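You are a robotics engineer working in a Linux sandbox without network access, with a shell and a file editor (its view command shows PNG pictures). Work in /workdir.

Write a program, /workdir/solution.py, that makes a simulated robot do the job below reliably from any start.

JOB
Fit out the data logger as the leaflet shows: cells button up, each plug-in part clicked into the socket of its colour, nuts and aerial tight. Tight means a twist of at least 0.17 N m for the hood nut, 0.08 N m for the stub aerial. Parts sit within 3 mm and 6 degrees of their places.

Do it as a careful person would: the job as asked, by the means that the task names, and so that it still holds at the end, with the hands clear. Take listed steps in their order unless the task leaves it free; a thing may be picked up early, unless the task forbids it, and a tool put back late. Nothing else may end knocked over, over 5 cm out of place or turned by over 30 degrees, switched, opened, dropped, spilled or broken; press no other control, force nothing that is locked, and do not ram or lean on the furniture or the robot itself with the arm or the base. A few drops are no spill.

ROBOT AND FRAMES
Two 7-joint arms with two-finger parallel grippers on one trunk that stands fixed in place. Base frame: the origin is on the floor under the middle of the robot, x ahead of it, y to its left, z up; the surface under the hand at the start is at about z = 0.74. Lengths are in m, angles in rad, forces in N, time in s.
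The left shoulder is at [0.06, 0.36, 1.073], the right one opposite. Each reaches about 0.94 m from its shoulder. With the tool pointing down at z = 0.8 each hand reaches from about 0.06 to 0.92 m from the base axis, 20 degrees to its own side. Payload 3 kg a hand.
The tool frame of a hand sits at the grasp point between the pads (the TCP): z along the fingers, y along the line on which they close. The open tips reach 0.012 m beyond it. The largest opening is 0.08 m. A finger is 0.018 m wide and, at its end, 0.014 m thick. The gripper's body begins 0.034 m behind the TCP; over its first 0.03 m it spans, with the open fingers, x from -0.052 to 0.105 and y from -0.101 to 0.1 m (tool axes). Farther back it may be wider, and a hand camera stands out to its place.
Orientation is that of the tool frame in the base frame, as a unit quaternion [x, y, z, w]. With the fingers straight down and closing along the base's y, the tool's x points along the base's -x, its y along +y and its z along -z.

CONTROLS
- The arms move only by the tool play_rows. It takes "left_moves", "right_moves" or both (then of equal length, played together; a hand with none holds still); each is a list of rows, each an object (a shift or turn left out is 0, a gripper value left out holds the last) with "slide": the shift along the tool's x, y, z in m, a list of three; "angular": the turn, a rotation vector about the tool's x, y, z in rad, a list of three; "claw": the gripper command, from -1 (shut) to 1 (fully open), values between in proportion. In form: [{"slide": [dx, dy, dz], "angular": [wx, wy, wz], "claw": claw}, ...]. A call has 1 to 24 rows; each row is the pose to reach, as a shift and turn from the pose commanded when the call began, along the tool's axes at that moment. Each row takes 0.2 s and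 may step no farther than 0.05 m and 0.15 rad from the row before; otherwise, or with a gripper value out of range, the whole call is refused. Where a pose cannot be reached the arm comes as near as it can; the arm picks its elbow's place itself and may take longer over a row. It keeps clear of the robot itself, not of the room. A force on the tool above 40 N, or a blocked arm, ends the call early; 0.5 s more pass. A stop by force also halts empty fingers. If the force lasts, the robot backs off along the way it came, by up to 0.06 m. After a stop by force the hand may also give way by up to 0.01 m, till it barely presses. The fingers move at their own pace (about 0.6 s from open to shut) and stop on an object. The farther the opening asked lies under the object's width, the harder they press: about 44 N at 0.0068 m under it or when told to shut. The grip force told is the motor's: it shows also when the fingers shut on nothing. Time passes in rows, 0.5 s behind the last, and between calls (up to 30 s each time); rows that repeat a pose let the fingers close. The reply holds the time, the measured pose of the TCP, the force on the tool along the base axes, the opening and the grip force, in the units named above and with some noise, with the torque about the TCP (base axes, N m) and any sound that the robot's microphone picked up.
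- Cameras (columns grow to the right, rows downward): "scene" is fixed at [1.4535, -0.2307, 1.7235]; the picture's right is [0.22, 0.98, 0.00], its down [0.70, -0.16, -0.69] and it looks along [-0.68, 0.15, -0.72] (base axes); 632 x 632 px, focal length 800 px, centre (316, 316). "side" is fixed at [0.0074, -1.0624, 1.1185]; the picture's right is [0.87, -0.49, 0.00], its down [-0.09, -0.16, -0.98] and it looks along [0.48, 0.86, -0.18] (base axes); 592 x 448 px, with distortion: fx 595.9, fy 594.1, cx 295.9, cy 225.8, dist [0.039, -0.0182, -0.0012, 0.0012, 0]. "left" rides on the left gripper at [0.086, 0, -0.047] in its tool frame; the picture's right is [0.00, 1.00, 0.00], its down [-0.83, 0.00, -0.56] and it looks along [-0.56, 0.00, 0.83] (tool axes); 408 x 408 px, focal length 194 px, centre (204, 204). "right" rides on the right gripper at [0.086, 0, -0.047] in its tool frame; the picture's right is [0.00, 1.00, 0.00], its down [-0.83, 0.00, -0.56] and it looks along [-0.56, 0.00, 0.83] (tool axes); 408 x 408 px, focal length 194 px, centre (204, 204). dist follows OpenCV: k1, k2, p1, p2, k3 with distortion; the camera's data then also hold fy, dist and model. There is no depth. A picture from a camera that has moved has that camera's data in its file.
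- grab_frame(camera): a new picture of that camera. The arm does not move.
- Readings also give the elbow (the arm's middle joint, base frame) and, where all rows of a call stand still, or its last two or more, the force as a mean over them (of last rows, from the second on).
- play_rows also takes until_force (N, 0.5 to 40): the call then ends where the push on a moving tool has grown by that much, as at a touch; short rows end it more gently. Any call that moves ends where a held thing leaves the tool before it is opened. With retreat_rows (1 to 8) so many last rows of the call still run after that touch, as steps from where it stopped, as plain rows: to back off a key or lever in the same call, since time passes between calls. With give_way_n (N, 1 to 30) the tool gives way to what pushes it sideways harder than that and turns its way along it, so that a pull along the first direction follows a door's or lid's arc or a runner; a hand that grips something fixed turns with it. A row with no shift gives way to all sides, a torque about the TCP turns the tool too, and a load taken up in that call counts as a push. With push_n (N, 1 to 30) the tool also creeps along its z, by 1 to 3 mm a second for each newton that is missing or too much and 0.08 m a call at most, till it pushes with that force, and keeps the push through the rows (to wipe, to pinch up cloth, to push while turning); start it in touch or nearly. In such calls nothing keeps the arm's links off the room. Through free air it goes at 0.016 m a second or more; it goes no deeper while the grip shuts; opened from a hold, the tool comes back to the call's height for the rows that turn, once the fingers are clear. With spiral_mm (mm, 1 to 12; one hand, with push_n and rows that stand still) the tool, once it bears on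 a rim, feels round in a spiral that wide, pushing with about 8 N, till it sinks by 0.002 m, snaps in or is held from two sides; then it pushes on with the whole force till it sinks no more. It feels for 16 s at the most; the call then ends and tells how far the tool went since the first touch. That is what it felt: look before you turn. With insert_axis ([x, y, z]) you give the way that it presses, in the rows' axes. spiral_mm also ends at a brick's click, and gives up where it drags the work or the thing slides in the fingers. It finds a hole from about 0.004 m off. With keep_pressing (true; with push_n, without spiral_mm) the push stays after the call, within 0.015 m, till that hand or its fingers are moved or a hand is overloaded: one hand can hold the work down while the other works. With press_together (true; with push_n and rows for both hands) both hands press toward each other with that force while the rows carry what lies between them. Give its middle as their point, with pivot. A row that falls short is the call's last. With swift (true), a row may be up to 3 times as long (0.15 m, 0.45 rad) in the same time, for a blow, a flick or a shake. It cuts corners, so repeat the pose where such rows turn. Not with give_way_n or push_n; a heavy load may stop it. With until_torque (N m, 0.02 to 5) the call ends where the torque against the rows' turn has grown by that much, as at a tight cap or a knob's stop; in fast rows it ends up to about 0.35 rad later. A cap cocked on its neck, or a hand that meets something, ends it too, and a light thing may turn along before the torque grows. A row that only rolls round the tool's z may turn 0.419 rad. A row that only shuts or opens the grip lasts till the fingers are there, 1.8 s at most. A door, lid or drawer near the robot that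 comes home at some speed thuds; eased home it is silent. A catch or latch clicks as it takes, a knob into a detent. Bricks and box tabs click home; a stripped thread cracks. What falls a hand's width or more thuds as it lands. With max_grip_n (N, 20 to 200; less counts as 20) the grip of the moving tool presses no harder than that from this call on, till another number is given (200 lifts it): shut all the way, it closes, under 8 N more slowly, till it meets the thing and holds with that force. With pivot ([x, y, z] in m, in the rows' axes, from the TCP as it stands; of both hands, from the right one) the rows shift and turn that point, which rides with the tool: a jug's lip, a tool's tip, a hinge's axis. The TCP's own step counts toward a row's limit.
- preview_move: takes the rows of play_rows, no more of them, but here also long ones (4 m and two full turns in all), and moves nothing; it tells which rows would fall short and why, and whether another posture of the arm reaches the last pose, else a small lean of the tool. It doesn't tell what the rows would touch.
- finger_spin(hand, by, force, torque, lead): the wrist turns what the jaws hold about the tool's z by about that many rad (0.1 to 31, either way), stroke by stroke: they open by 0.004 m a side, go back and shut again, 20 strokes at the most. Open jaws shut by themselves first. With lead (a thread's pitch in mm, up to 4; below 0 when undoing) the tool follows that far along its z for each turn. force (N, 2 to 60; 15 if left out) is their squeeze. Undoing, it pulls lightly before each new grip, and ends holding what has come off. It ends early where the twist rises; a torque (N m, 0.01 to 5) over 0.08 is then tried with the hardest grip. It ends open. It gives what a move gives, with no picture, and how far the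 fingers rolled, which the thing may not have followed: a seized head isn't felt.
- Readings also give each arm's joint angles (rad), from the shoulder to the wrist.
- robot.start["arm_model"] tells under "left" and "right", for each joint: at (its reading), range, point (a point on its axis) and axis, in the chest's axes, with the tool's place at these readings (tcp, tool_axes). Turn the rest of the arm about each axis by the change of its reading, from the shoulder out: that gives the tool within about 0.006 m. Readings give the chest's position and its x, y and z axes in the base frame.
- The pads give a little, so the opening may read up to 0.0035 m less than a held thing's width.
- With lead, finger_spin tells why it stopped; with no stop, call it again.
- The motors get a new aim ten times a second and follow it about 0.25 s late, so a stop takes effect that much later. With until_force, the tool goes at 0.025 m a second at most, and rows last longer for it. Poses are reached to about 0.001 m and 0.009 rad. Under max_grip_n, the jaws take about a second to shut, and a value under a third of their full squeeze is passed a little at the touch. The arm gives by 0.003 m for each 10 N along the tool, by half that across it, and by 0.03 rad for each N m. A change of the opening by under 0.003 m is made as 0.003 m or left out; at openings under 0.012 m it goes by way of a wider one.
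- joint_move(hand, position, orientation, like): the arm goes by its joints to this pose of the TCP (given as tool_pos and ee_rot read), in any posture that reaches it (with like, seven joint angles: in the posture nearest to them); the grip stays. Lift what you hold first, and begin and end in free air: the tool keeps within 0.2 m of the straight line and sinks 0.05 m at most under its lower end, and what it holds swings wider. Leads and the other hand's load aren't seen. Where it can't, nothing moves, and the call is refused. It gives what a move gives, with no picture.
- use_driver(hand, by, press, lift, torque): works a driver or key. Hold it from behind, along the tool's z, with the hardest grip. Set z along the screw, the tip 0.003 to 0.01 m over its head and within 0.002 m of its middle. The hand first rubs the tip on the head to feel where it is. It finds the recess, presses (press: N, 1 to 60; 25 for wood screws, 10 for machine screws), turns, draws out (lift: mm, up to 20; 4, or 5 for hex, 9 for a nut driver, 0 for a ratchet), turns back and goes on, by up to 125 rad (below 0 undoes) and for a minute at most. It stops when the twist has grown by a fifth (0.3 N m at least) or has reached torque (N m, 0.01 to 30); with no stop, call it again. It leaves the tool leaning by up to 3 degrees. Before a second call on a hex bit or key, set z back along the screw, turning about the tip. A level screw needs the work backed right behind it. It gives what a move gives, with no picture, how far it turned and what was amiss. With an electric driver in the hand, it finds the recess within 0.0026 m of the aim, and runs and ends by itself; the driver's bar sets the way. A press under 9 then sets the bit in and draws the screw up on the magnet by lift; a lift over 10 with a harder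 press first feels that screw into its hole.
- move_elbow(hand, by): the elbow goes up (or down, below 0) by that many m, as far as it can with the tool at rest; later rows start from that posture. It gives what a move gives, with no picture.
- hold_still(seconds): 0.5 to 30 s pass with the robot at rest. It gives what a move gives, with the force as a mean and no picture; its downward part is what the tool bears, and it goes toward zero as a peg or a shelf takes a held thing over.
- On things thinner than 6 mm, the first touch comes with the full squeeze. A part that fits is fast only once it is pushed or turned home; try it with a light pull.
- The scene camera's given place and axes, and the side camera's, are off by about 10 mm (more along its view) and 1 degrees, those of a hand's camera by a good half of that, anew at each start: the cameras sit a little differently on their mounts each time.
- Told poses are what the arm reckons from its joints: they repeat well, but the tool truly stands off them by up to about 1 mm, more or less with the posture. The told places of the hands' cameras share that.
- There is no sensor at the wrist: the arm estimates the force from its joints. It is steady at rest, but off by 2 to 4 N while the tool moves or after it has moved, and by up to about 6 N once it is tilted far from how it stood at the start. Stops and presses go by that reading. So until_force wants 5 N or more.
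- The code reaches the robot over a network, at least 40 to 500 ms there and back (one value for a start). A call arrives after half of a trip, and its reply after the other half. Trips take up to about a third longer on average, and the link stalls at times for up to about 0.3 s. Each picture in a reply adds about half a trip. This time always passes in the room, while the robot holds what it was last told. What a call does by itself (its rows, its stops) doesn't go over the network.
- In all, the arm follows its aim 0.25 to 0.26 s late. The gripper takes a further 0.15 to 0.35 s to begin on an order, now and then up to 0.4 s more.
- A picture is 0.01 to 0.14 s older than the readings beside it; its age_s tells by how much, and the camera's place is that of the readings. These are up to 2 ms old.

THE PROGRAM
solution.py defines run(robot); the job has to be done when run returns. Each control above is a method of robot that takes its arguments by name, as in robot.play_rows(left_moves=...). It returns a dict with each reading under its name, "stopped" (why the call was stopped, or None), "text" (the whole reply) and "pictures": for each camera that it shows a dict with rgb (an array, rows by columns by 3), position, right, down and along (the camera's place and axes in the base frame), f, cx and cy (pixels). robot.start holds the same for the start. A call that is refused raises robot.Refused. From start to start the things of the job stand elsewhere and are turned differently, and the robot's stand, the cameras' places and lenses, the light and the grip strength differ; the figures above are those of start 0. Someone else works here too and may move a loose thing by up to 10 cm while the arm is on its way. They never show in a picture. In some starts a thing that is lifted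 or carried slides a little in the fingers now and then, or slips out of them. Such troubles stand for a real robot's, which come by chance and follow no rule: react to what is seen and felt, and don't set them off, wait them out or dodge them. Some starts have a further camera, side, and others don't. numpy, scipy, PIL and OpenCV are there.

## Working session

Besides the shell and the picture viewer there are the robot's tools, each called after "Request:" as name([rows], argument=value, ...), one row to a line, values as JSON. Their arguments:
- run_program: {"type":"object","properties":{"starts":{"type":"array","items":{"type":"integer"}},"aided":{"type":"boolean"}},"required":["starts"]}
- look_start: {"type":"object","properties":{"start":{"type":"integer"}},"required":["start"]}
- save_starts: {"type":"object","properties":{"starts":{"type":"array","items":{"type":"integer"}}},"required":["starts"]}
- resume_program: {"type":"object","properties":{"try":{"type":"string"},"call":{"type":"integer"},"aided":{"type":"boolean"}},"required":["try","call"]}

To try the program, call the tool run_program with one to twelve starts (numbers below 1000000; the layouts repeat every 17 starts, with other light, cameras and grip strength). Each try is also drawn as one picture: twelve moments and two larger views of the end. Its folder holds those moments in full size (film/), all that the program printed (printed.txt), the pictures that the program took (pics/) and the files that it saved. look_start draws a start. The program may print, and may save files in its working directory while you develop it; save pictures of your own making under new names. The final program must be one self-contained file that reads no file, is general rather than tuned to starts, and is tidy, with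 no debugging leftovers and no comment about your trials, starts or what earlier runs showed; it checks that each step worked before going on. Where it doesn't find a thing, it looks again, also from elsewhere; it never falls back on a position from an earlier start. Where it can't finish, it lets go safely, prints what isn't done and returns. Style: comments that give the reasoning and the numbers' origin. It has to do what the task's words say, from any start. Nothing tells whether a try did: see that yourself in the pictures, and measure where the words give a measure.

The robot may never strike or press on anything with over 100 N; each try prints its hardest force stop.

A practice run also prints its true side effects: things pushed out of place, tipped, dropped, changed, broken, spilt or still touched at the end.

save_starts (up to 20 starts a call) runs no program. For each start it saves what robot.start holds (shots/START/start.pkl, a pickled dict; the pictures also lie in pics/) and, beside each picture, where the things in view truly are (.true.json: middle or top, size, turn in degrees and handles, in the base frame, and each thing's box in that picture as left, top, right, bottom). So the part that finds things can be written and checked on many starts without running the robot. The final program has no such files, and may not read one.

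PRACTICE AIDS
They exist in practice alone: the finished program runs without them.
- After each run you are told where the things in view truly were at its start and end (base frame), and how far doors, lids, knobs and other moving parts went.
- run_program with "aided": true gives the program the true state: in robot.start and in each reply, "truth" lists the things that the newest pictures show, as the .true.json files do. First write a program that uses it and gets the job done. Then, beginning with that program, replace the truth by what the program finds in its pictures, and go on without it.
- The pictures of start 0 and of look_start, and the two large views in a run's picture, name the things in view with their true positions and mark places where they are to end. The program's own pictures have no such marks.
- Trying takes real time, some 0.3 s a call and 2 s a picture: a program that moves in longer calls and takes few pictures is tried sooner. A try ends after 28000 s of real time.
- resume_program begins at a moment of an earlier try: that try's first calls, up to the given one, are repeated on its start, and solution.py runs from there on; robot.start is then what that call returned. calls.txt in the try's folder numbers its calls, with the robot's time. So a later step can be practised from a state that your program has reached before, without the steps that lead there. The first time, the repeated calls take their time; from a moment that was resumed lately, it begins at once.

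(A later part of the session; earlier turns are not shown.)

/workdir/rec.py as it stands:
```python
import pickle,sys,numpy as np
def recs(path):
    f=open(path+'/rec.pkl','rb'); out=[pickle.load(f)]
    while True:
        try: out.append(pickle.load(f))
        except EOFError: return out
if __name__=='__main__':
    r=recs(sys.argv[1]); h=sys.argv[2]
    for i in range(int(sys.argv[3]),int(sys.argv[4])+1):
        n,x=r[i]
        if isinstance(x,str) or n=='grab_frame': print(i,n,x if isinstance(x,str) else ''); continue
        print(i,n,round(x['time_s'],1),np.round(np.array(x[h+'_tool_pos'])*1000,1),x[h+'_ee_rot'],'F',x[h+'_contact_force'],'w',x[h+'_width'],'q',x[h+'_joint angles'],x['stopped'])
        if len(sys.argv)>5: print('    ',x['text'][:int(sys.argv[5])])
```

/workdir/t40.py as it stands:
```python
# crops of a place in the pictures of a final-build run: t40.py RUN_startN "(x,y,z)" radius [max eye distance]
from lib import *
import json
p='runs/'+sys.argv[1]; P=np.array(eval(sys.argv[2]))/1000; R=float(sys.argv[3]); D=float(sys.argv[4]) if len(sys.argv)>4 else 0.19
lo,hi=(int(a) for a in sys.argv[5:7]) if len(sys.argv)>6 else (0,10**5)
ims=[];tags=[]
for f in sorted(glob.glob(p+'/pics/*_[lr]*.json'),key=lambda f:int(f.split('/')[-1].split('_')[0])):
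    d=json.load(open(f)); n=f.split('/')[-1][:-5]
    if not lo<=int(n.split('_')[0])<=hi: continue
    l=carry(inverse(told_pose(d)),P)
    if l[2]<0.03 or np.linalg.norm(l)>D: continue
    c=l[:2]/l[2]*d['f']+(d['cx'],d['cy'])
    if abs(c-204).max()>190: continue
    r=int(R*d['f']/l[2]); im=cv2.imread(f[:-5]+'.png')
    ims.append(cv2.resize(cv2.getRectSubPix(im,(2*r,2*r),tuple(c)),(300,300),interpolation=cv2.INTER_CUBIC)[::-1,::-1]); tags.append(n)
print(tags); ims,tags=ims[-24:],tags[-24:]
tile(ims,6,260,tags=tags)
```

View /workdir/v/a.png

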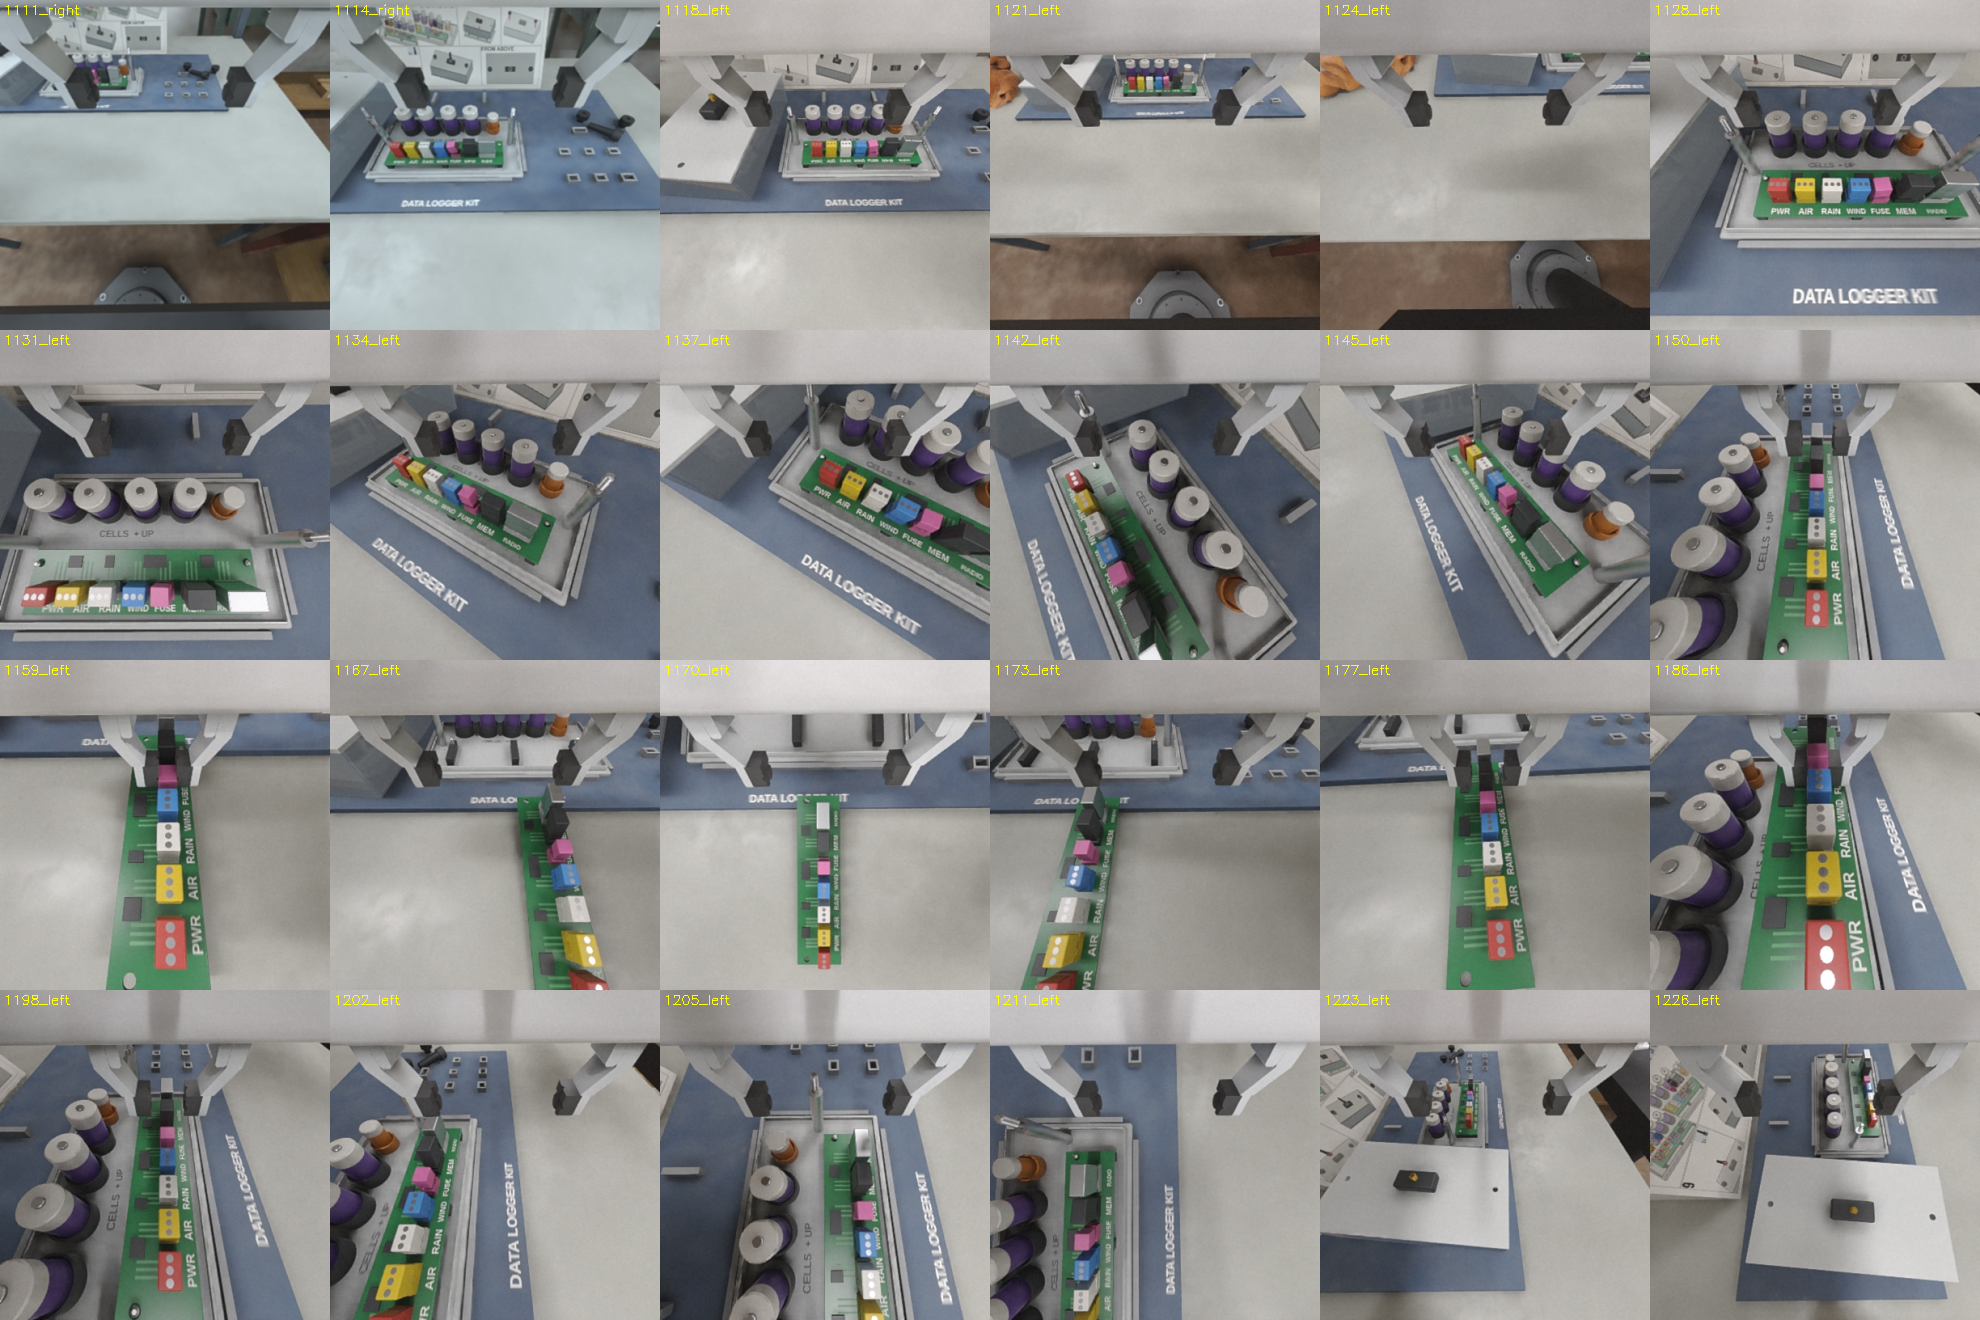

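```bash
cd /workdir
python t40.py 022_start112 "(622,71,786)" 0.025 0.25 1080 1215; ls runs/022_start112/pics | sed 's/_.*//' | sort -n | uniq | awk '$1>1030 && $1<1125' | tr '\n' ' '; sed -n 985,1030p runs/022_start112/calls.txt
```

```text
['1083_left', '1118_left', '1128_left', '1131_left', '1134_left', '1137_left', '1142_left', '1145_left', '1150_left', '1167_left', '1170_left', '1173_left', '1177_left', '1186_left', '1198_left', '1202_left', '1205_left', '1211_left']
1032 1035 1039 1042 1045 1048 1051 1054 1057 1060 1063 1067 1070 1073 1077 1080 1083 1086 1090 1093 1096 1099 1102 1105 1108 1111 1114 1118 1121 1124 985 1610.5 s grab_frame
986 1612.0 s joint_move
987 1613.2 s hold_still
988 1613.4 s grab_frame
989 1614.7 s joint_move
990 1615.9 s hold_still
991 1616.1 s grab_frame
992 1618.1 s joint_move
993 1619.3 s hold_still
994 1619.5 s grab_frame
995 1621.5 s joint_move
996 1622.6 s hold_still
997 1622.8 s grab_frame
998 1625.2 s joint_move
999 1626.4 s hold_still
1000 1626.6 s grab_frame
1001 1630.0 s joint_move
1002 1631.1 s hold_still
1003 1631.3 s grab_frame
1004 1635.3 s joint_move
1005 1639.2 s joint_move
1006 1640.4 s hold_still
1007 1640.6 s grab_frame
1008 1643.8 s joint_move
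1009 1644.9 s hold_still
1010 1645.1 s grab_frame
1011 1646.8 s joint_move
1012 1648.0 s hold_still
1013 1648.1 s grab_frame
1014 1653.8 s joint_move
1015 1655.0 s hold_still
1016 1655.2 s grab_frame
1017 1656.9 s joint_move
1018 1658.0 s hold_still
1019 1658.2 s grab_frame
1020 1660.5 s joint_move
1021 1661.7 s hold_still
1022 1661.8 s grab_frame
1023 1664.3 s joint_move
1024 1665.5 s hold_still
1025 1665.7 s grab_frame
1026 1668.4 s joint_move
1027 1670.8 s joint_move
1028 1672.0 s hold_still
1029 1672.2 s grab_frame
1030 1673.9 s joint_move
```

View /workdir/v/a.png

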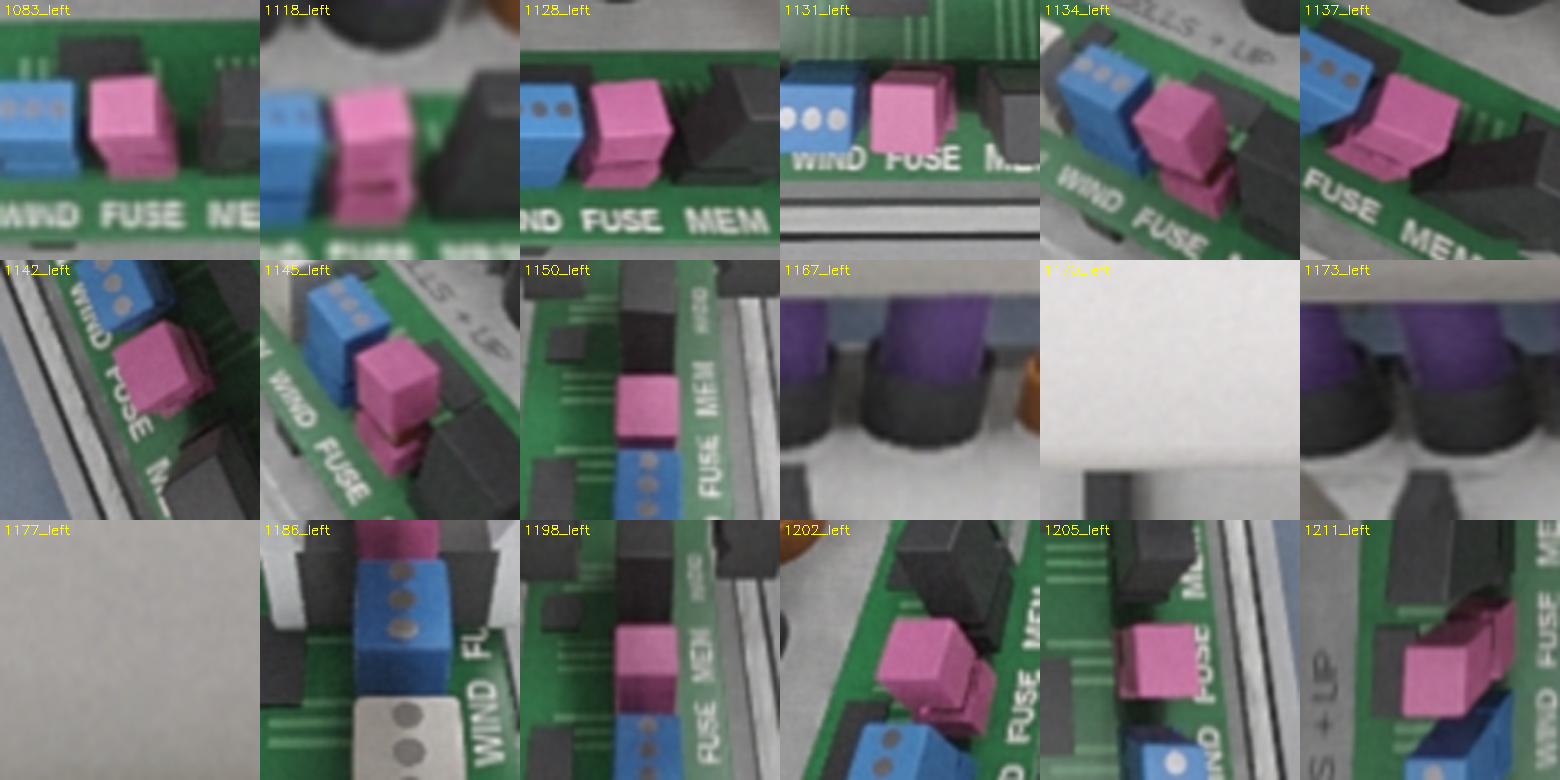

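```bash
cd /workdir && wc -l src/*.py && sed -n 60,200p lib.py && cat devwrap.py && cat build.sh && cat runs/022_start112/pics/976_left.json
```

```text
   107 src/a_maths.py
   181 src/b_solids.py
   161 src/c_kit.py
   178 src/d_vision.py
   240 src/e_arms.py
    54 src/f_calib.py
   390 src/g_search.py
   308 src/h_plans.py
   281 src/i_shop.py
   402 src/j_job.py
  2302 total
    dy=(heading(p.pose[:,0])/DEG-t['yaw']+90)%180-90
    return f"{p.name[:8]:8} {(mid-t['centre'])*1000} tilt {angle_between(p.pose[:3,2],Z)/DEG:.0f}/{t['tilt']} dyaw {dy:.0f}"
def errors(p,truth):
    c=[t for k,t in truths(truth) if k is p.kind]
    if not c: return None
    mid=carry(p.pose,p.shape.middle)
    t=min(c,key=lambda t:np.linalg.norm(t['centre']-mid))
    tilt=angle_between(p.pose[:3,2],Z)/DEG
    return np.linalg.norm(mid-t['centre'])*1000,abs(tilt-t['tilt'])
def show(p,truth,lim=(2.5,9)):
    e=errors(p,truth)
    if e is None or e[0]>lim[0] or e[1]>lim[1] or p.quality<0.3: print('   ',compare(p,truth),round(p.quality,2))
from rec import recs
def replay(path,upto=10**9):
    """views of a dev run, by call number; mounts from the first state file"""
    import os
    r=recs(path)
    class Rb: start=r[0]
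    rig=Rig(Rb); st=pickle.load(open(sorted(glob.glob(path+'/state*.pkl'))[0],'rb'))
    for a,d in zip(rig.arms,st['arms']): a.mount=d['mount']; a.light=d['light']
    out={}
    for i,(n,x) in enumerate(r[1:upto+1],1):
        if isinstance(x,str): continue
        if n=='grab_frame':
            (h,p),=x['pictures'].items(); p={**p,'rgb':cv2.imdecode(p['rgb'],1)}
            v=View(rig.arms[h=='right'],p); v.raw=p['rgb']; v.truth=x.get('truth'); v.call=i; out[i]=v
        else: rig.reading=x
    rig.kit=st['base']
    return rig,out
def state(path,call):
    f=[f for f in sorted(glob.glob(path+'/state*.pkl')) if int(f[-8:-4])<=call][-1]
    st=pickle.load(open(f,'rb')); K=[s.kind for s in STEPS]
    w=Job.__new__(Job); w.base=Thing(BASE,st['base']); w.gone=[]; w.phantoms=[]; w.failures=[]; w.seating=w.doubted=None
    def mk(i,p,m): q=Part(K[i],p); q.moves=m; return q
    w.loose=[mk(*x[:3]) for x in st['loose']]; w.fitted=[mk(*x[:3]) for x in st['fitted']]; w.jolted=False
    for p,i in zip(w.fitted,st.get('steps',range(17))): p.step=STEPS[i]
    return w


# ================= development harness (not part of the final program)
import pickle, time as _time, traceback, os
np.set_printoptions(precision=1, suppress=True, linewidth=200)
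class _D: robot=None; truth=None; log=None; calls=0; job=None; pics=0; t=0; rec=[]
def L(*a): print(f'[{_D.t:6.1f} c{_D.calls} p{_D.pics}]',*a,file=_D.log,flush=True)
_KN={'lithium cell':CELL,'desiccant canister':CANISTER,'blade fuse':MODULES[2],'memory module':MODULES[1],'radio module':MODULES[0],'hood nut':NUT,'circuit board':BOARD,'logger hood':HOOD}
def _err(p):
    if not _D.truth or not hasattr(p,'kind'): return ''
    c=[t for t in _D.truth if _KN.get(t['name']) is p.kind or (t['name']=='terminal plug' and p.kind in PLUGS)]
    if not c: return ''
    mid=carry(p.pose,p.shape.middle); t=min(c,key=lambda t:np.linalg.norm(t['centre']-mid))
    return f" ERR {(mid-t['centre'])*1000} tilt {angle_between(p.pose[:3,2],Z)/DEG:.0f}/{t['tilt']}"
def _d6(d): return np.r_[d[:3]*1000,d[3:]/DEG]
class _Proxy:
    def __init__(s,r): s._r=r; s.start=r.start; s.Refused=r.Refused
    def __getattr__(s,n):
        f=getattr(s._r,n)
        def g(**k):
            _D.calls+=1
            try: r=f(**k)
            except s._r.Refused as e: L('REFUSED',n,str(e)[:300]); L('   args',k); pickle.dump((n,str(e)),_D.recf); raise
            rr={a:b for a,b in r.items() if a not in('pictures',)}
            if n=='grab_frame':
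                _D.pics+=1; _D.truth=r.get('truth')
                rr['pictures']={c:{**p,'rgb':cv2.imencode('.png',np.asarray(p['rgb']))[1]} for c,p in r['pictures'].items() if c==k['camera']}
            else: _D.t=r['time_s']
            _D.rec.append((n,rr)); pickle.dump((n,rr),_D.recf); _D.recf.flush()
            extra=[l for l in r['text'].split('\n') if any(w in l for w in('heard','went since','rolled','felt','short','note'))]
            opts={a:b for a,b in k.items() if not a.endswith('_moves') and a not in('seconds','camera','max_grip_n','insert_axis','position','orientation','like')}
            if r['stopped'] or extra or (opts and list(opts) not in(['until_force'],['hand'])):
                h=k.get('hand') or ('left' if 'left_moves' in k else 'right')
                L('   call',n,opts,'->',r['stopped'],extra,np.array(r[h+'_tool_pos'])*1000,'F',r[h+'_contact_force'],'w',r[h+'_width'])
            return r
        return g
def _wrap(cls,name,after=None,before=None):
    f=getattr(cls,name)
    def g(self,*a,**k):
        pre=before(self,*a,**k) if before else None
        try: r=f(self,*a,**k)
        except Trouble as e:
            if not getattr(e,'seen',0): e.seen=1; L('TROUBLE in',name,':',e)
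            raise
        if after: after(self,r,pre,*a,**k)
        return r
    setattr(cls,name,g)
def _pl(p):
    if p.arm is None: return 'NONE'
    g=p.grasp; l,y=lean_and_yaw(g.pose)
    return f'{g.part.name} {p.arm.name} {p.role} cost {p.cost:.1f}/{g.cost:.1f} yaw {y/DEG:.0f} lean {np.linalg.norm(l)/DEG:.0f} w {g.width*1000:.0f}/{g.opening*1000:.0f} at {g.pose[:3,3]*1000}'
def _pp(p): return f'{p.name} {p.place*1000} q {getattr(p,"quality",0):.2f}{_err(p)}'
_wrap(Search,'track',lambda s,r,pre,p,sh,tu,axes=np.eye(3):L('   track',p.name,'moved',_d6(np.kron(np.eye(2),axes).T@difference(p.pose,pre)),f'q {p.quality:.2f}',_err(p)),lambda s,p,*a,**k:p.pose)
_wrap(Workshop,'inspect',lambda s,r,pre,p:L('  inspect',len(r),_pp(p),'moved',round(distance(pre,p.pose)*1000,1)),lambda s,p:p.pose)
_wrap(Workshop,'survey',lambda s,r,pre,*a:pre and L('  survey missing',[k.name for k in s.missing()]),lambda s,*a:s.missing())
_wrap(Search,'find',lambda s,r,pre,k,m,reach,ph=None:ph is not None and [L('  found',len(r),'of',len(k),'in',len(s.views),'views')]+[L('     ' if len(k)>5 else '  +',_pp(p)) for p in r])
_wrap(Workshop,'calibrate',lambda s,r,pre,a:L('  calibrate',a.name,len(r),difference(a.mount,a.told_mount)*1000,s.base.place*1000))
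_wrap(Job,'pick',None,lambda s,a,g,v:L('  pick',_pl(_D.plans.get(id(g)))))
_D.plans={}
_wrap(Job,'plan',lambda s,r,pre,*a:_D.plans.__setitem__(id(r.grasp),r))
_wrap(Job,'hand_over',lambda s,r,pre,*a:L('  handed over w',r.width))
_wrap(Job,'park',lambda s,r,pre,a:L('  parked',_pp(s.loose[-1])))
_wrap(Arm,'push',lambda a,r,pre,g,f:L('  push: before',pre,'after',(a.pose-g)[:3,3]*1000,'click' if a.rig.clicks>_D.clicks else ''),lambda a,g,f:(a.pose-g)[:3,3]*1000)
_wrap(Job,'insert',lambda s,r,pre,a,st,g:L('  inserted',r,(a.pose-g)[:3,3]*1000),lambda s,a,st,g:setattr(_D,'clicks',s.rig.clicks))
_wrap(Job,'confirm',lambda s,r,pre,st:L('  FITTED',st.name))
for _n in('fit','tighten','fetch','drive_home','recheck'): _wrap(Job,_n)
_wrap(Arm,'jiggle',lambda a,r,pre:L('  jiggle moved',(a.pose-pre)[:3,3]*1000),lambda a:a.pose)
for _n in('travel','seek_gone'): _wrap(Workshop,_n)
_KINDS=[s.kind for s in STEPS]; _D.clicks=0
def _snap(j):
    L('STEP',j.todo[0].name,f'cpu {_time.process_time():.0f}'); _D.job=j
    if j.seating: return
    st=dict(base=j.base.pose,loose=[(_KINDS.index(p.kind),p.pose,p.moves) for p in j.loose],fitted=[(_KINDS.index(p.kind),p.pose,0) for p in j.fitted],steps=[STEPS.index(p.step) for p in j.fitted],
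            arms=[{k:v for k,v in a.__dict__.items() if k not in('rig','held')} for a in j.arms],calls=_D.calls,reading={k:v for k,v in j.rig.reading.items() if k!='pictures'})
    pickle.dump(st,open(f'state{_D.calls:04}.pkl','wb'))
_wrap(Job,'advance',None,_snap)
def _restore(robot,st):
    j=Job.__new__(Job); j.rig=Rig.__new__(Rig); j.rig.robot=robot; j.rig.reading=st['reading']; j.arms=j.rig.arms=[Arm.__new__(Arm) for _ in range(2)]
    for a,d in zip(j.arms,st['arms']): a.__dict__.update(d); a.rig=j.rig; a.held=None
    j.base=Thing(BASE,st['base']); j.doubted=j.seating=None; j.gone=[]; j.phantoms=[]; j.failures=[]; j.rig.clicks=0
    def mk(i,p,m): q=Part(_KINDS[i],p); q.moves=m; return q
    j.loose=[mk(*x) for x in st['loose']]; j.fitted=[mk(*x) for x in st['fitted']]; j.jolted=False
    for p,i in zip(j.fitted,st.get('steps',range(17))): p.step=STEPS[i]
    return j
import builtins as _b
def print(*a,**k):
    _b.print(*a,**k)
    if 'file' not in k: L('PRINTED',*a)
# development: lets go of a carried part on purpose, to practise the recovery. drops.json: {start: {step name: share of the last swing}}
_D.drops={}; _D.aiming=False
_aim=Job.aim
def _aim2(self,arm,step):
    _D.aiming=step.name
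    try: return _aim(self,arm,step)
    finally: _D.aiming=None
Job.aim=_aim2
_swing=Arm.swing_to
def _swing2(self,goal):
    if self.held and _D.aiming in _D.drops:
        t=_D.drops.pop(_D.aiming); q=self.solve(self.pose)
        q=self.read('joint angles') if q is None else q
        _swing(self,self.forward(q+t*(self.solve(goal)-q))[0]); L('  TEST DROP',self.held.name,self.pose[:3,3]*1000)
        self.rig.robot.play_rows(**{self.name+'_moves':[{'claw':min(1,2*(self.width+0.008)/WIDEST-1)},{},{}]})
        self.play([{'claw':-1}])
    _swing(self,goal)
Arm.swing_to=_swing2
_ch=Job.check_hold
def _ch2(self,arm,views,also=()):
    if also and arm.held.kind in (CELL,CANISTER) and _D.drops.get('handover',0)>0:
        _D.drops['handover']-=1; L('  TEST DROP',arm.held.name,arm.pose[:3,3]*1000)
        self.rig.robot.play_rows(**{arm.name+'_moves':[{'claw':min(1,2*(arm.width+0.008)/WIDEST-1)},{},{}]})
        arm.play([{'claw':-1}])
    return _ch(self,arm,views,also)
Job.check_hold=_ch2
_run=run
def run(robot):
    import json,re
    _D.log=open('log.txt','w'); _D.recf=open('rec.pkl','wb')
    pickle.dump({k:v for k,v in robot.start.items()},_D.recf)
    n=re.findall(r'start(\d+)',os.getcwd())[-1]
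    if os.path.exists('/workdir/drops.json'): _D.drops=json.load(open('/workdir/drops.json')).get(n,{})
    robot=_Proxy(robot)
    try:
        if robot.start.get('time_s',1)>0:
            st=pickle.load(open('/workdir/resume.pkl','rb')); _D.calls=st['calls']; j=_restore(robot,st)
            j.rig.call('hold_still',seconds=0.5)
            if os.path.exists('/workdir/hook.py'): exec(open('/workdir/hook.py').read(),dict(globals(),j=j))
            else:
                try:
                    while j.todo: j.persist(j.advance)
                except Trouble as e: print('gave up',e)
                j.clear_hands()
        else: _run(robot)
    except BaseException:
        L(traceback.format_exc()); print('CRASH',traceback.format_exc()[-300:])
    L('END',f'cpu {_time.process_time():.0f}')
#!/bin/bash
# build.sh dev|final
cd /workdir
python - <<'P'
import glob,re
s=''.join(open(f).read() for f in sorted(glob.glob('src/*.py')))
open('solution.py','w').write(re.sub(r'\n{4,}','\n\n\n',s))
P
[ "$1" = dev ] && cat devwrap.py >> solution.py
mkdir -p bak; cp solution.py bak/$(date +%d_%H%M%S)_$1.py
python -c "import ast;ast.parse(open('solution.py').read())"; wc -l solution.py
{"position": [0.5675, 0.1288, 0.9001], "right": [0.0024, 1.0, -0.0009], "down": [0.8261, -0.0015, 0.5636], "along": [0.5635, -0.0021, -0.8261], "f": 194.5, "cx": 204.0, "cy": 204.0, "age_s": 0.046}
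```

```bash
cd /workdir && sed -n 690,1130p solution.py
```

```text
        self.shoulder = self.pivots[1]
        self.told_mount = inverse(self.pose) @ told_pose(start["pictures"][name])
        self.mount = self.told_mount   # the camera in the tool frame, until it is calibrated
        self.light = None   # the bare table's tones in its camera
        # The part in the fingers, its pose in the tool frame and the opening when it was taken.
        self.held = self.hold = self.held_width = None

    def read(self, what):
        return np.array(self.rig.reading[f"{self.name}_{what}"])

    @property
    def pose(self):
        return frame(self.read("tool_pos"), Rotation.from_quat(self.read("ee_rot")).as_matrix())

    @property
    def width(self):
        return float(self.read("width"))

    def to_wrist(self, pose):
        return pose[:3, 3] - 0.2 * pose[:3, 2] - self.shoulder

    def wound_yaw(self, pose):
        """The hand's yaw, counted the way round that the last joint can go."""
        middle = heading(self.to_wrist(pose)) + self.side * (self.lowest[6] + self.highest[6]) / 2
        return middle + wrapped(lean_and_yaw(pose)[1] - middle)

    def forward(self, joints):
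        """The tool's pose and Jacobian at these joint angles."""
        moved, axes, pivots = np.eye(4), [], []
        for axis, pivot, angle in zip(self.axes, self.pivots, joints - self.at):
            axes.append(moved[:3, :3] @ axis)
            pivots.append(carry(moved, pivot))
            rotation = turn(axis * angle)
            moved = moved @ frame(pivot - rotation @ pivot, rotation)
        pose = moved @ self.tool_at
        return pose, np.hstack([np.cross(axes, pose[:3, 3] - pivots), axes]).T

    def solve(self, pose):
        """Joint angles for a pose with the elbow up; None if it is out of reach."""
        reach = self.to_wrist(pose)
        if np.linalg.norm(reach) > 0.85 or np.hypot(*reach[:2]) < 0.2:
            return None
        bearing = heading(reach)
        roll = self.side * (self.wound_yaw(pose) - bearing)
        joints = np.array([-self.side * bearing, 0.2, 0, 2, 0, 1, roll])
        for _ in range(30):
            joints = np.clip(joints, self.lowest, self.highest)
            reached, jacobian = self.forward(joints)
            error = difference(pose, reached)
            if np.linalg.norm(error[:3]) < 1 * MM and np.linalg.norm(error[3:]) < 0.01:
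                return joints if joints[3] > LEAST_BEND else None
            # The third joint swings the elbow out sideways, so it is used least.
            freedom = jacobian * np.array([1, 1, 0.05, 1, 1, 1, 1])
            step = freedom.T @ np.linalg.solve(freedom @ jacobian.T + 1e-4 * np.eye(6), error)
            joints = joints + step * min(1, 0.4 / abs(step).max())
        return None

    def play(self, rows, **options):
        """Plays rows and gives why they stopped; only where options ask for a stop is that no trouble."""
        why = self.rig.call("play_rows", **{f"{self.name}_moves": rows}, **options)
        if why and not options:
            raise Trouble(why)
        return why

    def rows_to(self, goal, speed):
        way = inverse(self.pose) @ goal
        slide, angular = way[:3, 3], turn_of(way)
        # Rows take 0.2 s and may turn 0.15 rad; the first and the last are half as long.
        count = int(max(np.linalg.norm(slide) / (0.2 * speed), np.linalg.norm(angular) / 0.1)) + 1
        return [dict(slide=(t * slide).tolist(), angular=(t * angular).tolist())
                for t in np.r_[spread(min(count, 23), 1), 1]]

    def move(self, goal, speed=0.2, **options):
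        """Goes straight to a goal nearby; gives why it stopped, where options ask for a stop."""
        why = self.play(self.rows_to(goal, speed), **options)
        if not why and not is_near(goal, self.pose, 6 * MM):
            raise Trouble(f"the {self.name} arm fell short")
        return why

    def feel_to(self, goal):
        """Moves gently, and raises if the hand meets something before it is all but there."""
        if self.move(goal, until_force=TOUCH) and distance(goal, self.pose) > 2.5 * MM:
            raise Trouble(f"the {self.name} hand met something")

    def push(self, goal, force):
        """Pushes down toward the goal with a force.

        The arm yields by 0.3 mm per N, so it aims deeper. At 5 mm/s the stop's lag adds only 4 N.
        """
        deeper = shift(z=-(0.3 * force + 2) * MM) @ goal
        if not self.play(self.rows_to(deeper, 0.005), until_force=force):
            # Only a stop takes the load off by itself.
            self.play([{"slide": (inverse(deeper) @ self.pose)[:3, 3].tolist()}])

    def feel_round(self):
        """Seeks the hole under a part that stands on its rim."""
        self.play([{}] * 8, push_n=10, spiral_mm=4, insert_axis=(-self.pose[2, :3]).tolist())

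    def jiggle(self):
        """Circles and twists a wide part under a light push, so that it drops over a lip or a pin.

        The play there is about 1 mm, and the arm yields by nearly as much again.
        """
        rows = [dict(slide=[1.7 * MM * np.cos(angle), 1.7 * MM * np.sin(angle), 0],
                     angular=[0, 0, 1 * DEG * np.sin(1.5 * angle)])
                for angle in np.arange(22) * 4 * np.pi / 22]
        self.play(rows + [{}, {}], push_n=10)

    def unwind(self):
        """Rolls the open hand till its last joint is in the middle of its range."""
        way = (self.lowest[6] + self.highest[6]) / 2 - self.read("joint angles")[6]
        self.move(self.pose @ spin(-self.side * way * Z))

    def swing_to(self, goal):
        """Goes by the joints into the elbow-up posture; over long ways, rows let the elbow drift."""
        joints = self.solve(goal)
        if joints is None:
            raise NoWay(f"the {self.name} arm can't reach so far")
        why = self.rig.call("joint_move", hand=self.name, position=goal[:3, 3].tolist(), like=joints.tolist(),
                            orientation=Rotation.from_matrix(goal[:3, :3]).as_quat().tolist())
        if why:
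            raise Trouble(why)

    def withdraw(self):
        """Goes straight up in one row, as pressing may leave the commanded pose well too deep."""
        self.play([{"slide": (48 * MM * self.pose[2, :3]).tolist()}])

    def open(self, opening):
        self.held = None
        if abs(opening - self.width) > 2 * MM:
            self.play([{"claw": min(1, 2 * opening / WIDEST - 1)}])

    def release(self):
        self.open(self.width + 10 * MM)
        self.withdraw()

    def shut(self):
        # A limit above the full squeeze takes nothing from it, but the jaws meet the part gently.
        self.play([{"claw": -1}], max_grip_n=80)

    def take(self, part, hold):
        self.held, self.hold, self.held_width = part, hold, self.width

    def check_grip(self):
        """Raises if the fingers have closed further on the held part."""
        if self.held and self.width < self.held_width - 3 * MM:
            part, self.held = self.held, None
            self.rig.call("hold_still", seconds=1)   # time enough for empty fingers to shut
            if self.width > 2 * MM:
                self.take(part, self.hold)
                raise Trouble(f"the {part.name} has twisted in the fingers")
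            part.pose = self.pose @ self.hold
            raise Fall(f"the {part.name} has left the fingers", part)


class Rig:
    """The robot: both arms and the newest readings."""

    def __init__(self, robot):
        self.robot, self.reading = robot, robot.start
        self.clicks = 0   # how many have been heard
        self.arms = [Arm(self, "left"), Arm(self, "right")]

    def call(self, control, **arguments):
        """Gives why the call was stopped, or an empty text."""
        try:
            self.reading = getattr(self.robot, control)(**arguments)
        except self.robot.Refused as refusal:
            raise NoWay(f"{control} was refused ({refusal})") from None
        self.clicks += "snap" in self.reading["text"].partition("heard:")[2]
        for arm in self.arms:
            arm.check_grip()
        return self.reading["stopped"] or ""

    def other(self, arm):
        return self.arms[arm is self.arms[0]]


# ---------------------------------------------------------------- finding the kit

BASE_MATCH = 0.35   # the base matches its drawing by 0.4 to 0.7, other things by 0.25 at most
PAINT = dict(mat=(60, 75, 95), white=(150, 150, 145), black=(35, 35, 35), orange=(150, 80, 30),
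             silver=(130, 130, 130))   # roughly how the base's materials show, in RGB


def relief(rgb):
    """Local contrast in brightness and in blueness, which the light hardly changes."""
    logs = np.log(rgb + 8)
    both = np.dstack([logs.mean(2), 1.5 * (logs[..., 2] - logs[..., 0])])
    return np.tanh(2 * (both - cv2.GaussianBlur(both, (0, 0), 7)))


def rough_kit(view):
    """Slides a drawing of the base over the picture, redrawn as from above; gives (match, pose)."""
    step, reach = 3 * MM, 160
    level = TABLE_Z + MAT_THICKNESS
    origin = np.array([0.65, 0.0]) - reach * step
    grid = np.dstack(np.meshgrid(*[np.arange(2 * reach)] * 2)) * step + origin
    pixels = view.project(np.dstack([grid, np.full(grid.shape[:2], level + 16 * MM)]))
    plan = sample(view.rgb, pixels)
    plan = relief(plan) * view.within(pixels, 0)[..., None]
    best = (-1, None)
    for yaw in np.arange(-30, 31, 3) * DEG:
        drawing = np.full((121, 81, 3), PAINT["mat"], np.float32)
        for solid in BASE.solids:
            corners = carry(spin(yaw * Z), solid.upper)[:, :2] / step + (40, 60)
            cv2.fillConvexPoly(drawing, np.round(corners * 8).astype(np.int32),
                               PAINT[solid.colour], shift=3)
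        match = cv2.matchTemplate(plan, relief(cv2.GaussianBlur(drawing, (0, 0), 1)), cv2.TM_CCOEFF_NORMED)
        _, top, _, corner = cv2.minMaxLoc(match)
        if top > best[0]:
            best = top, frame((*origin + step * np.add(corner, (40, 60)), level), turn(yaw * Z))
    return best


def rough_mount(arm, views):
    """Shifts the camera on the hand until the dark pads lie where they show in all the views."""
    grey = cv2.GaussianBlur(np.mean([np.log(v.rgb.mean(2) + 8) for v in views], 0), (0, 0), 1)
    view, pads = views[0], views[0].hand.shape
    seen, outline = pads.visible_edges(arm.mount[:3, 3])
    seen = seen[outline]
    outward = unit(pads.one[seen] + pads.other[seen]) * 0.8 * MM
    best = arm.mount
    for span, count in ((14 * MM, 15), (2 * MM, 9)):
        shifts = np.array(list(itertools.product(np.linspace(-span, span, count), repeat=3)))
        inside, outside = (
            sample(grey, view.pixels((points - best[:3, 3] - shifts[:, None]) @ best[:3, :3]))
            for points in (pads.points[seen] - outward, pads.points[seen] + outward))
        best = shift(*shifts[np.tanh(2 * (outside - inside)).sum(1).argmax()]) @ best
    arm.mount = best


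# ---------------------------------------------------------------- finding the loose parts

TONES = np.array([[1 / 3, 1 / 3, 1 / 3], [1, -1, 0], [-0.5, -0.5, 1]], np.float32)
NAMES = list(COLOURS)
# What else a surface of a colour may look like, in shade or with a gloss.
NEUTRALS = ("white", "silver", "black")
LOOKALIKES = {"white": NEUTRALS[:2], "black": NEUTRALS[1:], "green": NEUTRALS[:2]}
EDGE_WORTH = 4 * MM   # a length of edge counts as much as a strip of colour this wide
CHANCE = np.random.default_rng(0)


def presence(kind):
    """The quality from which a part counts as seen.

    A bare place has about 0 and a part 0.3 to 0.6; a pale part on the pale table has half of that.
    """
    return 0.09 if kind.is_pale else 0.15


class Part(Thing):
    """A loose thing of a known kind."""

    def __init__(self, kind, pose):
        super().__init__(kind.shape, pose)
        self.kind, self.name = kind, kind.name
        self.moves = 0     # how often it has been put down elsewhere
        self.quality = 0   # how clearly it showed last
        self.step = None   # in which it was fitted


class HeightMap:
    """The highest point over each square millimetre of the table."""

    ORIGIN, SIZE = np.array([0.1, -0.8]), np.array([1100, 1600])

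    def __init__(self, kit, pieces, margin=0.0):
        """Each piece, given by its corners, grows by the margin sideways and by half of it upward."""
        self.heights = np.full(self.SIZE[::-1], kit[2, 3] - MAT_THICKNESS, np.float32)
        pieces = [carry(kit, MAT.corners)] + [corners + margin / 2 * Z for corners in pieces]
        for corners in sorted(pieces, key=lambda corners: corners[:, 2].max()):
            outline = cv2.convexHull(np.round((corners[:, :2] - self.ORIGIN) / MM).astype(np.int32))
            cv2.fillConvexPoly(self.heights, outline, corners[:, 2].max())
            if margin:
                cv2.polylines(self.heights, [outline], True, corners[:, 2].max(), round(2 * margin / MM))

    def under(self, points):
        cells = np.clip((points[..., :2] - self.ORIGIN) / MM + 0.5, 0, self.SIZE - 1).astype(int)
        return self.heights[cells[..., 1], cells[..., 0]]

    def air(self, points):
        """How far the lowest of the points is above what lies under it."""
        return np.min(points[..., 2] - self.under(points), -1)


def misfit(tones, name):
    """Negative log-likelihood of each pixel under a colour: its own share, and the colour's breadth."""
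    light, spread_of_light, *tint = COLOURS[name]
    depth = np.hypot(*tint)
    hue = np.array(tint, np.float32) / depth if depth else np.array([0, 1], np.float32)
    # Shading and gloss change how deep a colour is much more than its hue.
    sigmas = spread_of_light, 0.035 + 0.17 * depth, 0.025 + 0.06 * depth
    brighter = tones[..., 0] - light
    if name == "table":   # shadows darken it, but nothing makes it much brighter
        brighter = np.maximum(brighter, 1.8 * brighter)
    squares = ((brighter / sigmas[0]) ** 2
               + ((tones[..., 1:] @ hue - depth) / sigmas[1]) ** 2
               + ((tones[..., 1] * hue[1] - tones[..., 2] * hue[0]) / sigmas[2]) ** 2)
    return 4.5 * np.log1p(squares / 6).astype(np.float32), np.log(np.prod(sigmas))


class Evidence:
    """How much each pixel of a view speaks for (up to 1) or against (-1) each colour and edge."""

    def __init__(self, view, kit, known):
        self.view = view
        width, height = view.size
        pixels = np.dstack(np.meshgrid(np.arange(width), np.arange(height)))
        camera = inverse(kit) @ view.camera
        rays = np.dstack([(pixels - view.centre) / view.f, np.ones((height, width))]) @ camera[:3, :3].T
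        ground = camera[:3, 3] - rays * camera[2, 3] / np.minimum(rays[..., 2:], -1e-3)
        on_mat, on_table = MAT.gap(ground - 5 * MM * Z) < 0, TABLE.gap(ground - 15 * MM * Z) < 0
        hand = self.covered(view.hand.pieces())
        tones = self.tones(on_mat, on_table & ~hand & ~self.covered(pieces_of(known)))
        own, breadths = zip(*(misfit(tones, name) for name in NAMES))
        misfits = np.dstack(own) + np.float32(breadths)
        near = np.ones((7, 7), np.uint8)
        bare = np.minimum(misfits[..., NAMES.index("mat")] + 9 * cv2.erode(np.uint8(~on_mat), near),
                          misfits[..., NAMES.index("table")] + 9 * cv2.erode(np.uint8(on_mat), near))
        # Clear, which comes before white, is too much like other colours to be their rival.
        rival = np.minimum(bare, misfits[..., NAMES.index("white"):].min(2) + 2)
        # A pixel that suits a colour well says little against it, even if it suits the table better.
        self.colours = np.tanh(np.maximum(rival[..., None] - misfits, -0.7 * np.dstack(own)) / 2)
        # The structure tensor, scaled so that a clear edge gives 0.7 across itself, a blank -0.3.
        dx, dy = (cv2.Sobel(tones, cv2.CV_32F, *order, scale=1 / 8) for order in ((1, 0), (0, 1)))
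        tensor = np.dstack([np.sum(a * b, 2) for a, b in ((dx, dx), (dx, dy), (dy, dy))])
        grain = 0.012 + 2.8 / (view.rgb.mean(2, keepdims=True) + 8)   # it weighs more in dark places
        tensor /= tensor[..., :1] + tensor[..., 2:] + grain ** 2
        self.edges = cv2.GaussianBlur(tensor, (0, 0), 0.8) - np.float32([0.3, 0, 0.3])
        self.on_table = on_table
        self.weights = np.float32(~hand & view.within(pixels, 1)) * np.where(on_table, 1, 0.3)

    def tones(self, on_mat, on_ground):
        """The picture's tones with the camera's cast, the exposure and soft shadows taken out."""
        tones = np.log(self.view.rgb + 8) @ TONES.T
        expected = np.where(on_mat[..., None], np.delete(COLOURS["mat"], 1), 0)
        offsets, arm = (tones - expected).astype(np.float32), self.view.arm
        if arm.light is None:
            table = on_ground & ~on_mat
            arm.light = np.median(offsets[table if table.mean() > 0.02 else on_ground], 0)
        # The hood may hide most of the mat; its tint gives it away.
        on_ground = on_ground & np.all(abs(offsets - arm.light)[..., 1:] < (0.07, 0.11), 2)
        if on_ground.mean() > 0.1:
            arm.light = np.median(offsets[on_ground], 0)
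        offsets -= arm.light
        # The shelf's shadow is as dark as a black part, but much wider: the second pass tells them apart.
        shade = 0
        for depth in (1.2, 0.4):
            bare = on_ground & np.all(abs(offsets - shade) < (depth, 0.06, 0.08), 2)
            sums = np.dstack([offsets * bare[..., None], bare]).astype(np.float32)
            sums = cv2.GaussianBlur(cv2.resize(sums, (51, 51), interpolation=cv2.INTER_AREA), (0, 0), 3)
            shade = cv2.resize(sums[..., :3] / (sums[..., 3:] + 0.02), tones.shape[1::-1])
        return tones - arm.light - shade

    def covered(self, pieces):
        mask = np.zeros(self.view.size[::-1], np.uint8)
        for corners in pieces:
            cv2.fillConvexPoly(mask, self.view.outline(corners), 1)
        return cv2.dilate(mask, np.ones((5, 5), np.uint8)) > 0

    def explain(self, thing):
        """Where a known thing shows, its own colours and edges are no evidence for another."""
        solids = list(zip(thing.shape.solids, thing.pieces()))
        masks = {colour: self.covered(corners for solid, corners in solids if solid.colour == colour)
                 for colour in {solid.colour for solid, _ in solids}}
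        if "clear" in masks:   # the hood's top hides its far walls
            masks["clear"] &= ~masks["white"]
        for colour, mask in masks.items():
            for name in (colour, *LOOKALIKES.get(colour, NEUTRALS)):
                channel = self.colours[..., NAMES.index(name)]
                np.minimum(channel, 0, out=channel, where=mask)
            self.edges[mask & (self.weights > 0.4)] *= 0.5
            np.minimum(self.weights, 0.4, out=self.weights, where=mask)

    def lookup(self, pixels):
        """Flat indices of the pixels, and how much each of them counts."""
        column, row = np.moveaxis(np.clip(pixels + 0.5, 0, self.view.size - 1).astype(int), -1, 0)
        index = row * self.view.size[0] + column
        return index, self.weights.ravel()[index]

    def in_sight(self, points, screens):
        return ~np.any([screen.hides(points, self.view.eye) for screen in screens], 0)

    def score(self, shape, poses, screens):
        """For each pose: the area that speaks for the shape there, and all the area in sight.

        What the screens hide of the shape in the first pose counts in none.
        """
        view = self.view
        if not view.within(view.project(poses[:, :3, 3]), -60).any():
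            return np.zeros((2, len(poses)))
        skins, areas, edges, lengths = shape.aspects
        local = inverse(view.camera) @ poses
        axes, places = local[:, :3, :3].transpose(0, 2, 1), local[:, None, :3, 3]
        eyes = -(axes @ places.transpose(0, 2, 1))[..., 0] - shape.middle
        aspect = np.argmax(eyes @ DIRECTIONS.T, 1)
        skin, edge = skins[aspect], edges[aspect]
        index, seen = self.lookup(view.pixels(shape.skin[0][skin] @ axes + places))
        if screens:
            seen *= self.in_sight(carry(poses[0], shape.skin[0]), screens)[skin]
        colour = self.colours.reshape(-1, len(NAMES))[index, shape.skin[3][skin]]
        total, whole = (areas[aspect] * np.sum(seen * value, 1) for value in (colour, 1))
        points = shape.points[edge] @ axes + places
        pixels = view.pixels(points)
        u, v = np.moveaxis(unit(view.pixels(points + 0.1 * MM * shape.tangents[edge] @ axes) - pixels), -1, 0)
        index, seen = self.lookup(pixels)
        if screens:
            seen *= self.in_sight(carry(poses[0], shape.points), screens)[edge]
        xx, xy, yy = np.moveaxis(self.edges.reshape(-1, 3)[index], -1, 0)
        across = xx * v * v - 2 * xy * u * v + yy * u * u
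        worth = lengths[aspect] * EDGE_WORTH
        nearness = 0.2 / max(np.linalg.norm(eyes.mean(0)), 0.1)
        return nearness * np.array([total + worth * np.sum(seen * across, 1),
                                    whole + worth * np.sum(seen, 1)])


def frames(places, axes):
    poses = np.tile(np.eye(4), (len(places), 1, 1))
    poses[:, :3, 3], poses[:, :3, :3] = places, axes
    return poses


def all_nudged(poses, steps):
    return frames(poses[..., :3, 3] + steps[:, :3],
                  Rotation.from_rotvec(steps[:, 3:]).as_matrix() @ poses[..., :3, :3])


def apart(places, spacing):
    """The places without those that lie near an earlier one."""
    return [place for i, place in enumerate(places)
            if np.all(np.linalg.norm(places[:i, :2] - place[:2], axis=1) > spacing)]


class Search:
    """Looks for parts in several views at once, among known things.

    No part lies lower than the floor. The roof is the top of all that is known: a part may lie on
    that, or stand in a cup or holder below it, but it hardly floats above it.
    """
```

```bash
cd /workdir && python t40.py 022_start112 "(622,66,790)" 0.03 0.25 860 1005; awk '$1>=868 && $1<=935' runs/022_start112/calls.txt | awk '{printf "%s:%s:%s ",$1,$2,$4}'
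```

```text
['871_left', '874_left', '877_left', '892_right', '907_left', '920_right', '959_right', '971_right', '976_left', '979_left', '982_left', '985_left', '988_left', '991_left']
868:1438.6:joint_move 869:1439.7:hold_still 870:1439.9:grab_frame 871:1443.7:joint_move 872:1445.2:play_rows 873:1448.4:joint_move 874:1449.6:hold_still 875:1449.8:grab_frame 876:1451.3:play_rows 877:1452.9:play_rows 878:1454.2:play_rows 879:1455.8:play_rows 880:1459.1:joint_move 881:1460.8:play_rows 882:1463.4:joint_move 883:1464.9:play_rows 884:1466.1:hold_still 885:1466.3:grab_frame 886:1467.6:hold_still 887:1467.8:grab_frame 888:1469.7:play_rows 889:1471.4:play_rows 890:1472.7:play_rows 891:1474.0:play_rows 892:1475.5:play_rows 893:1477.0:play_rows 894:1478.7:play_rows 895:1482.4:joint_move 896:1483.5:play_rows 897:1486.3:joint_move 898:1487.9:play_rows 899:1489.1:hold_still 900:1489.3:grab_frame 901:1490.7:play_rows 902:1492.8:play_rows 903:1497.3:play_rows 904:1498.2:play_rows 905:1502.3:play_rows 906:1503.2:play_rows 907:1507.2:play_rows 908:1508.1:play_rows 909:1509.4:play_rows 910:1510.3:play_rows 911:1511.5:hold_still 912:1511.7:grab_frame 913:1513.8:play_rows 914:1517.1:joint_move 915:1520.1:joint_move 916:1521.3:hold_still 917:1521.5:grab_frame 918:1523.8:joint_move 919:1525.0:hold_still 920:1525.2:grab_frame 921:1527.4:joint_move 922:1528.5:hold_still 923:1528.7:grab_frame 924:1531.3:joint_move 925:1532.5:hold_still 926:1532.7:grab_frame 927:1535.5:joint_move 928:1536.7:hold_still 929:1536.9:grab_frame 930:1539.3:joint_move 931:1540.5:hold_still 932:1540.7:grab_frame 933:1543.8:joint_move 934:1545.0:hold_still 935:1545.2:grab_frame 
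```

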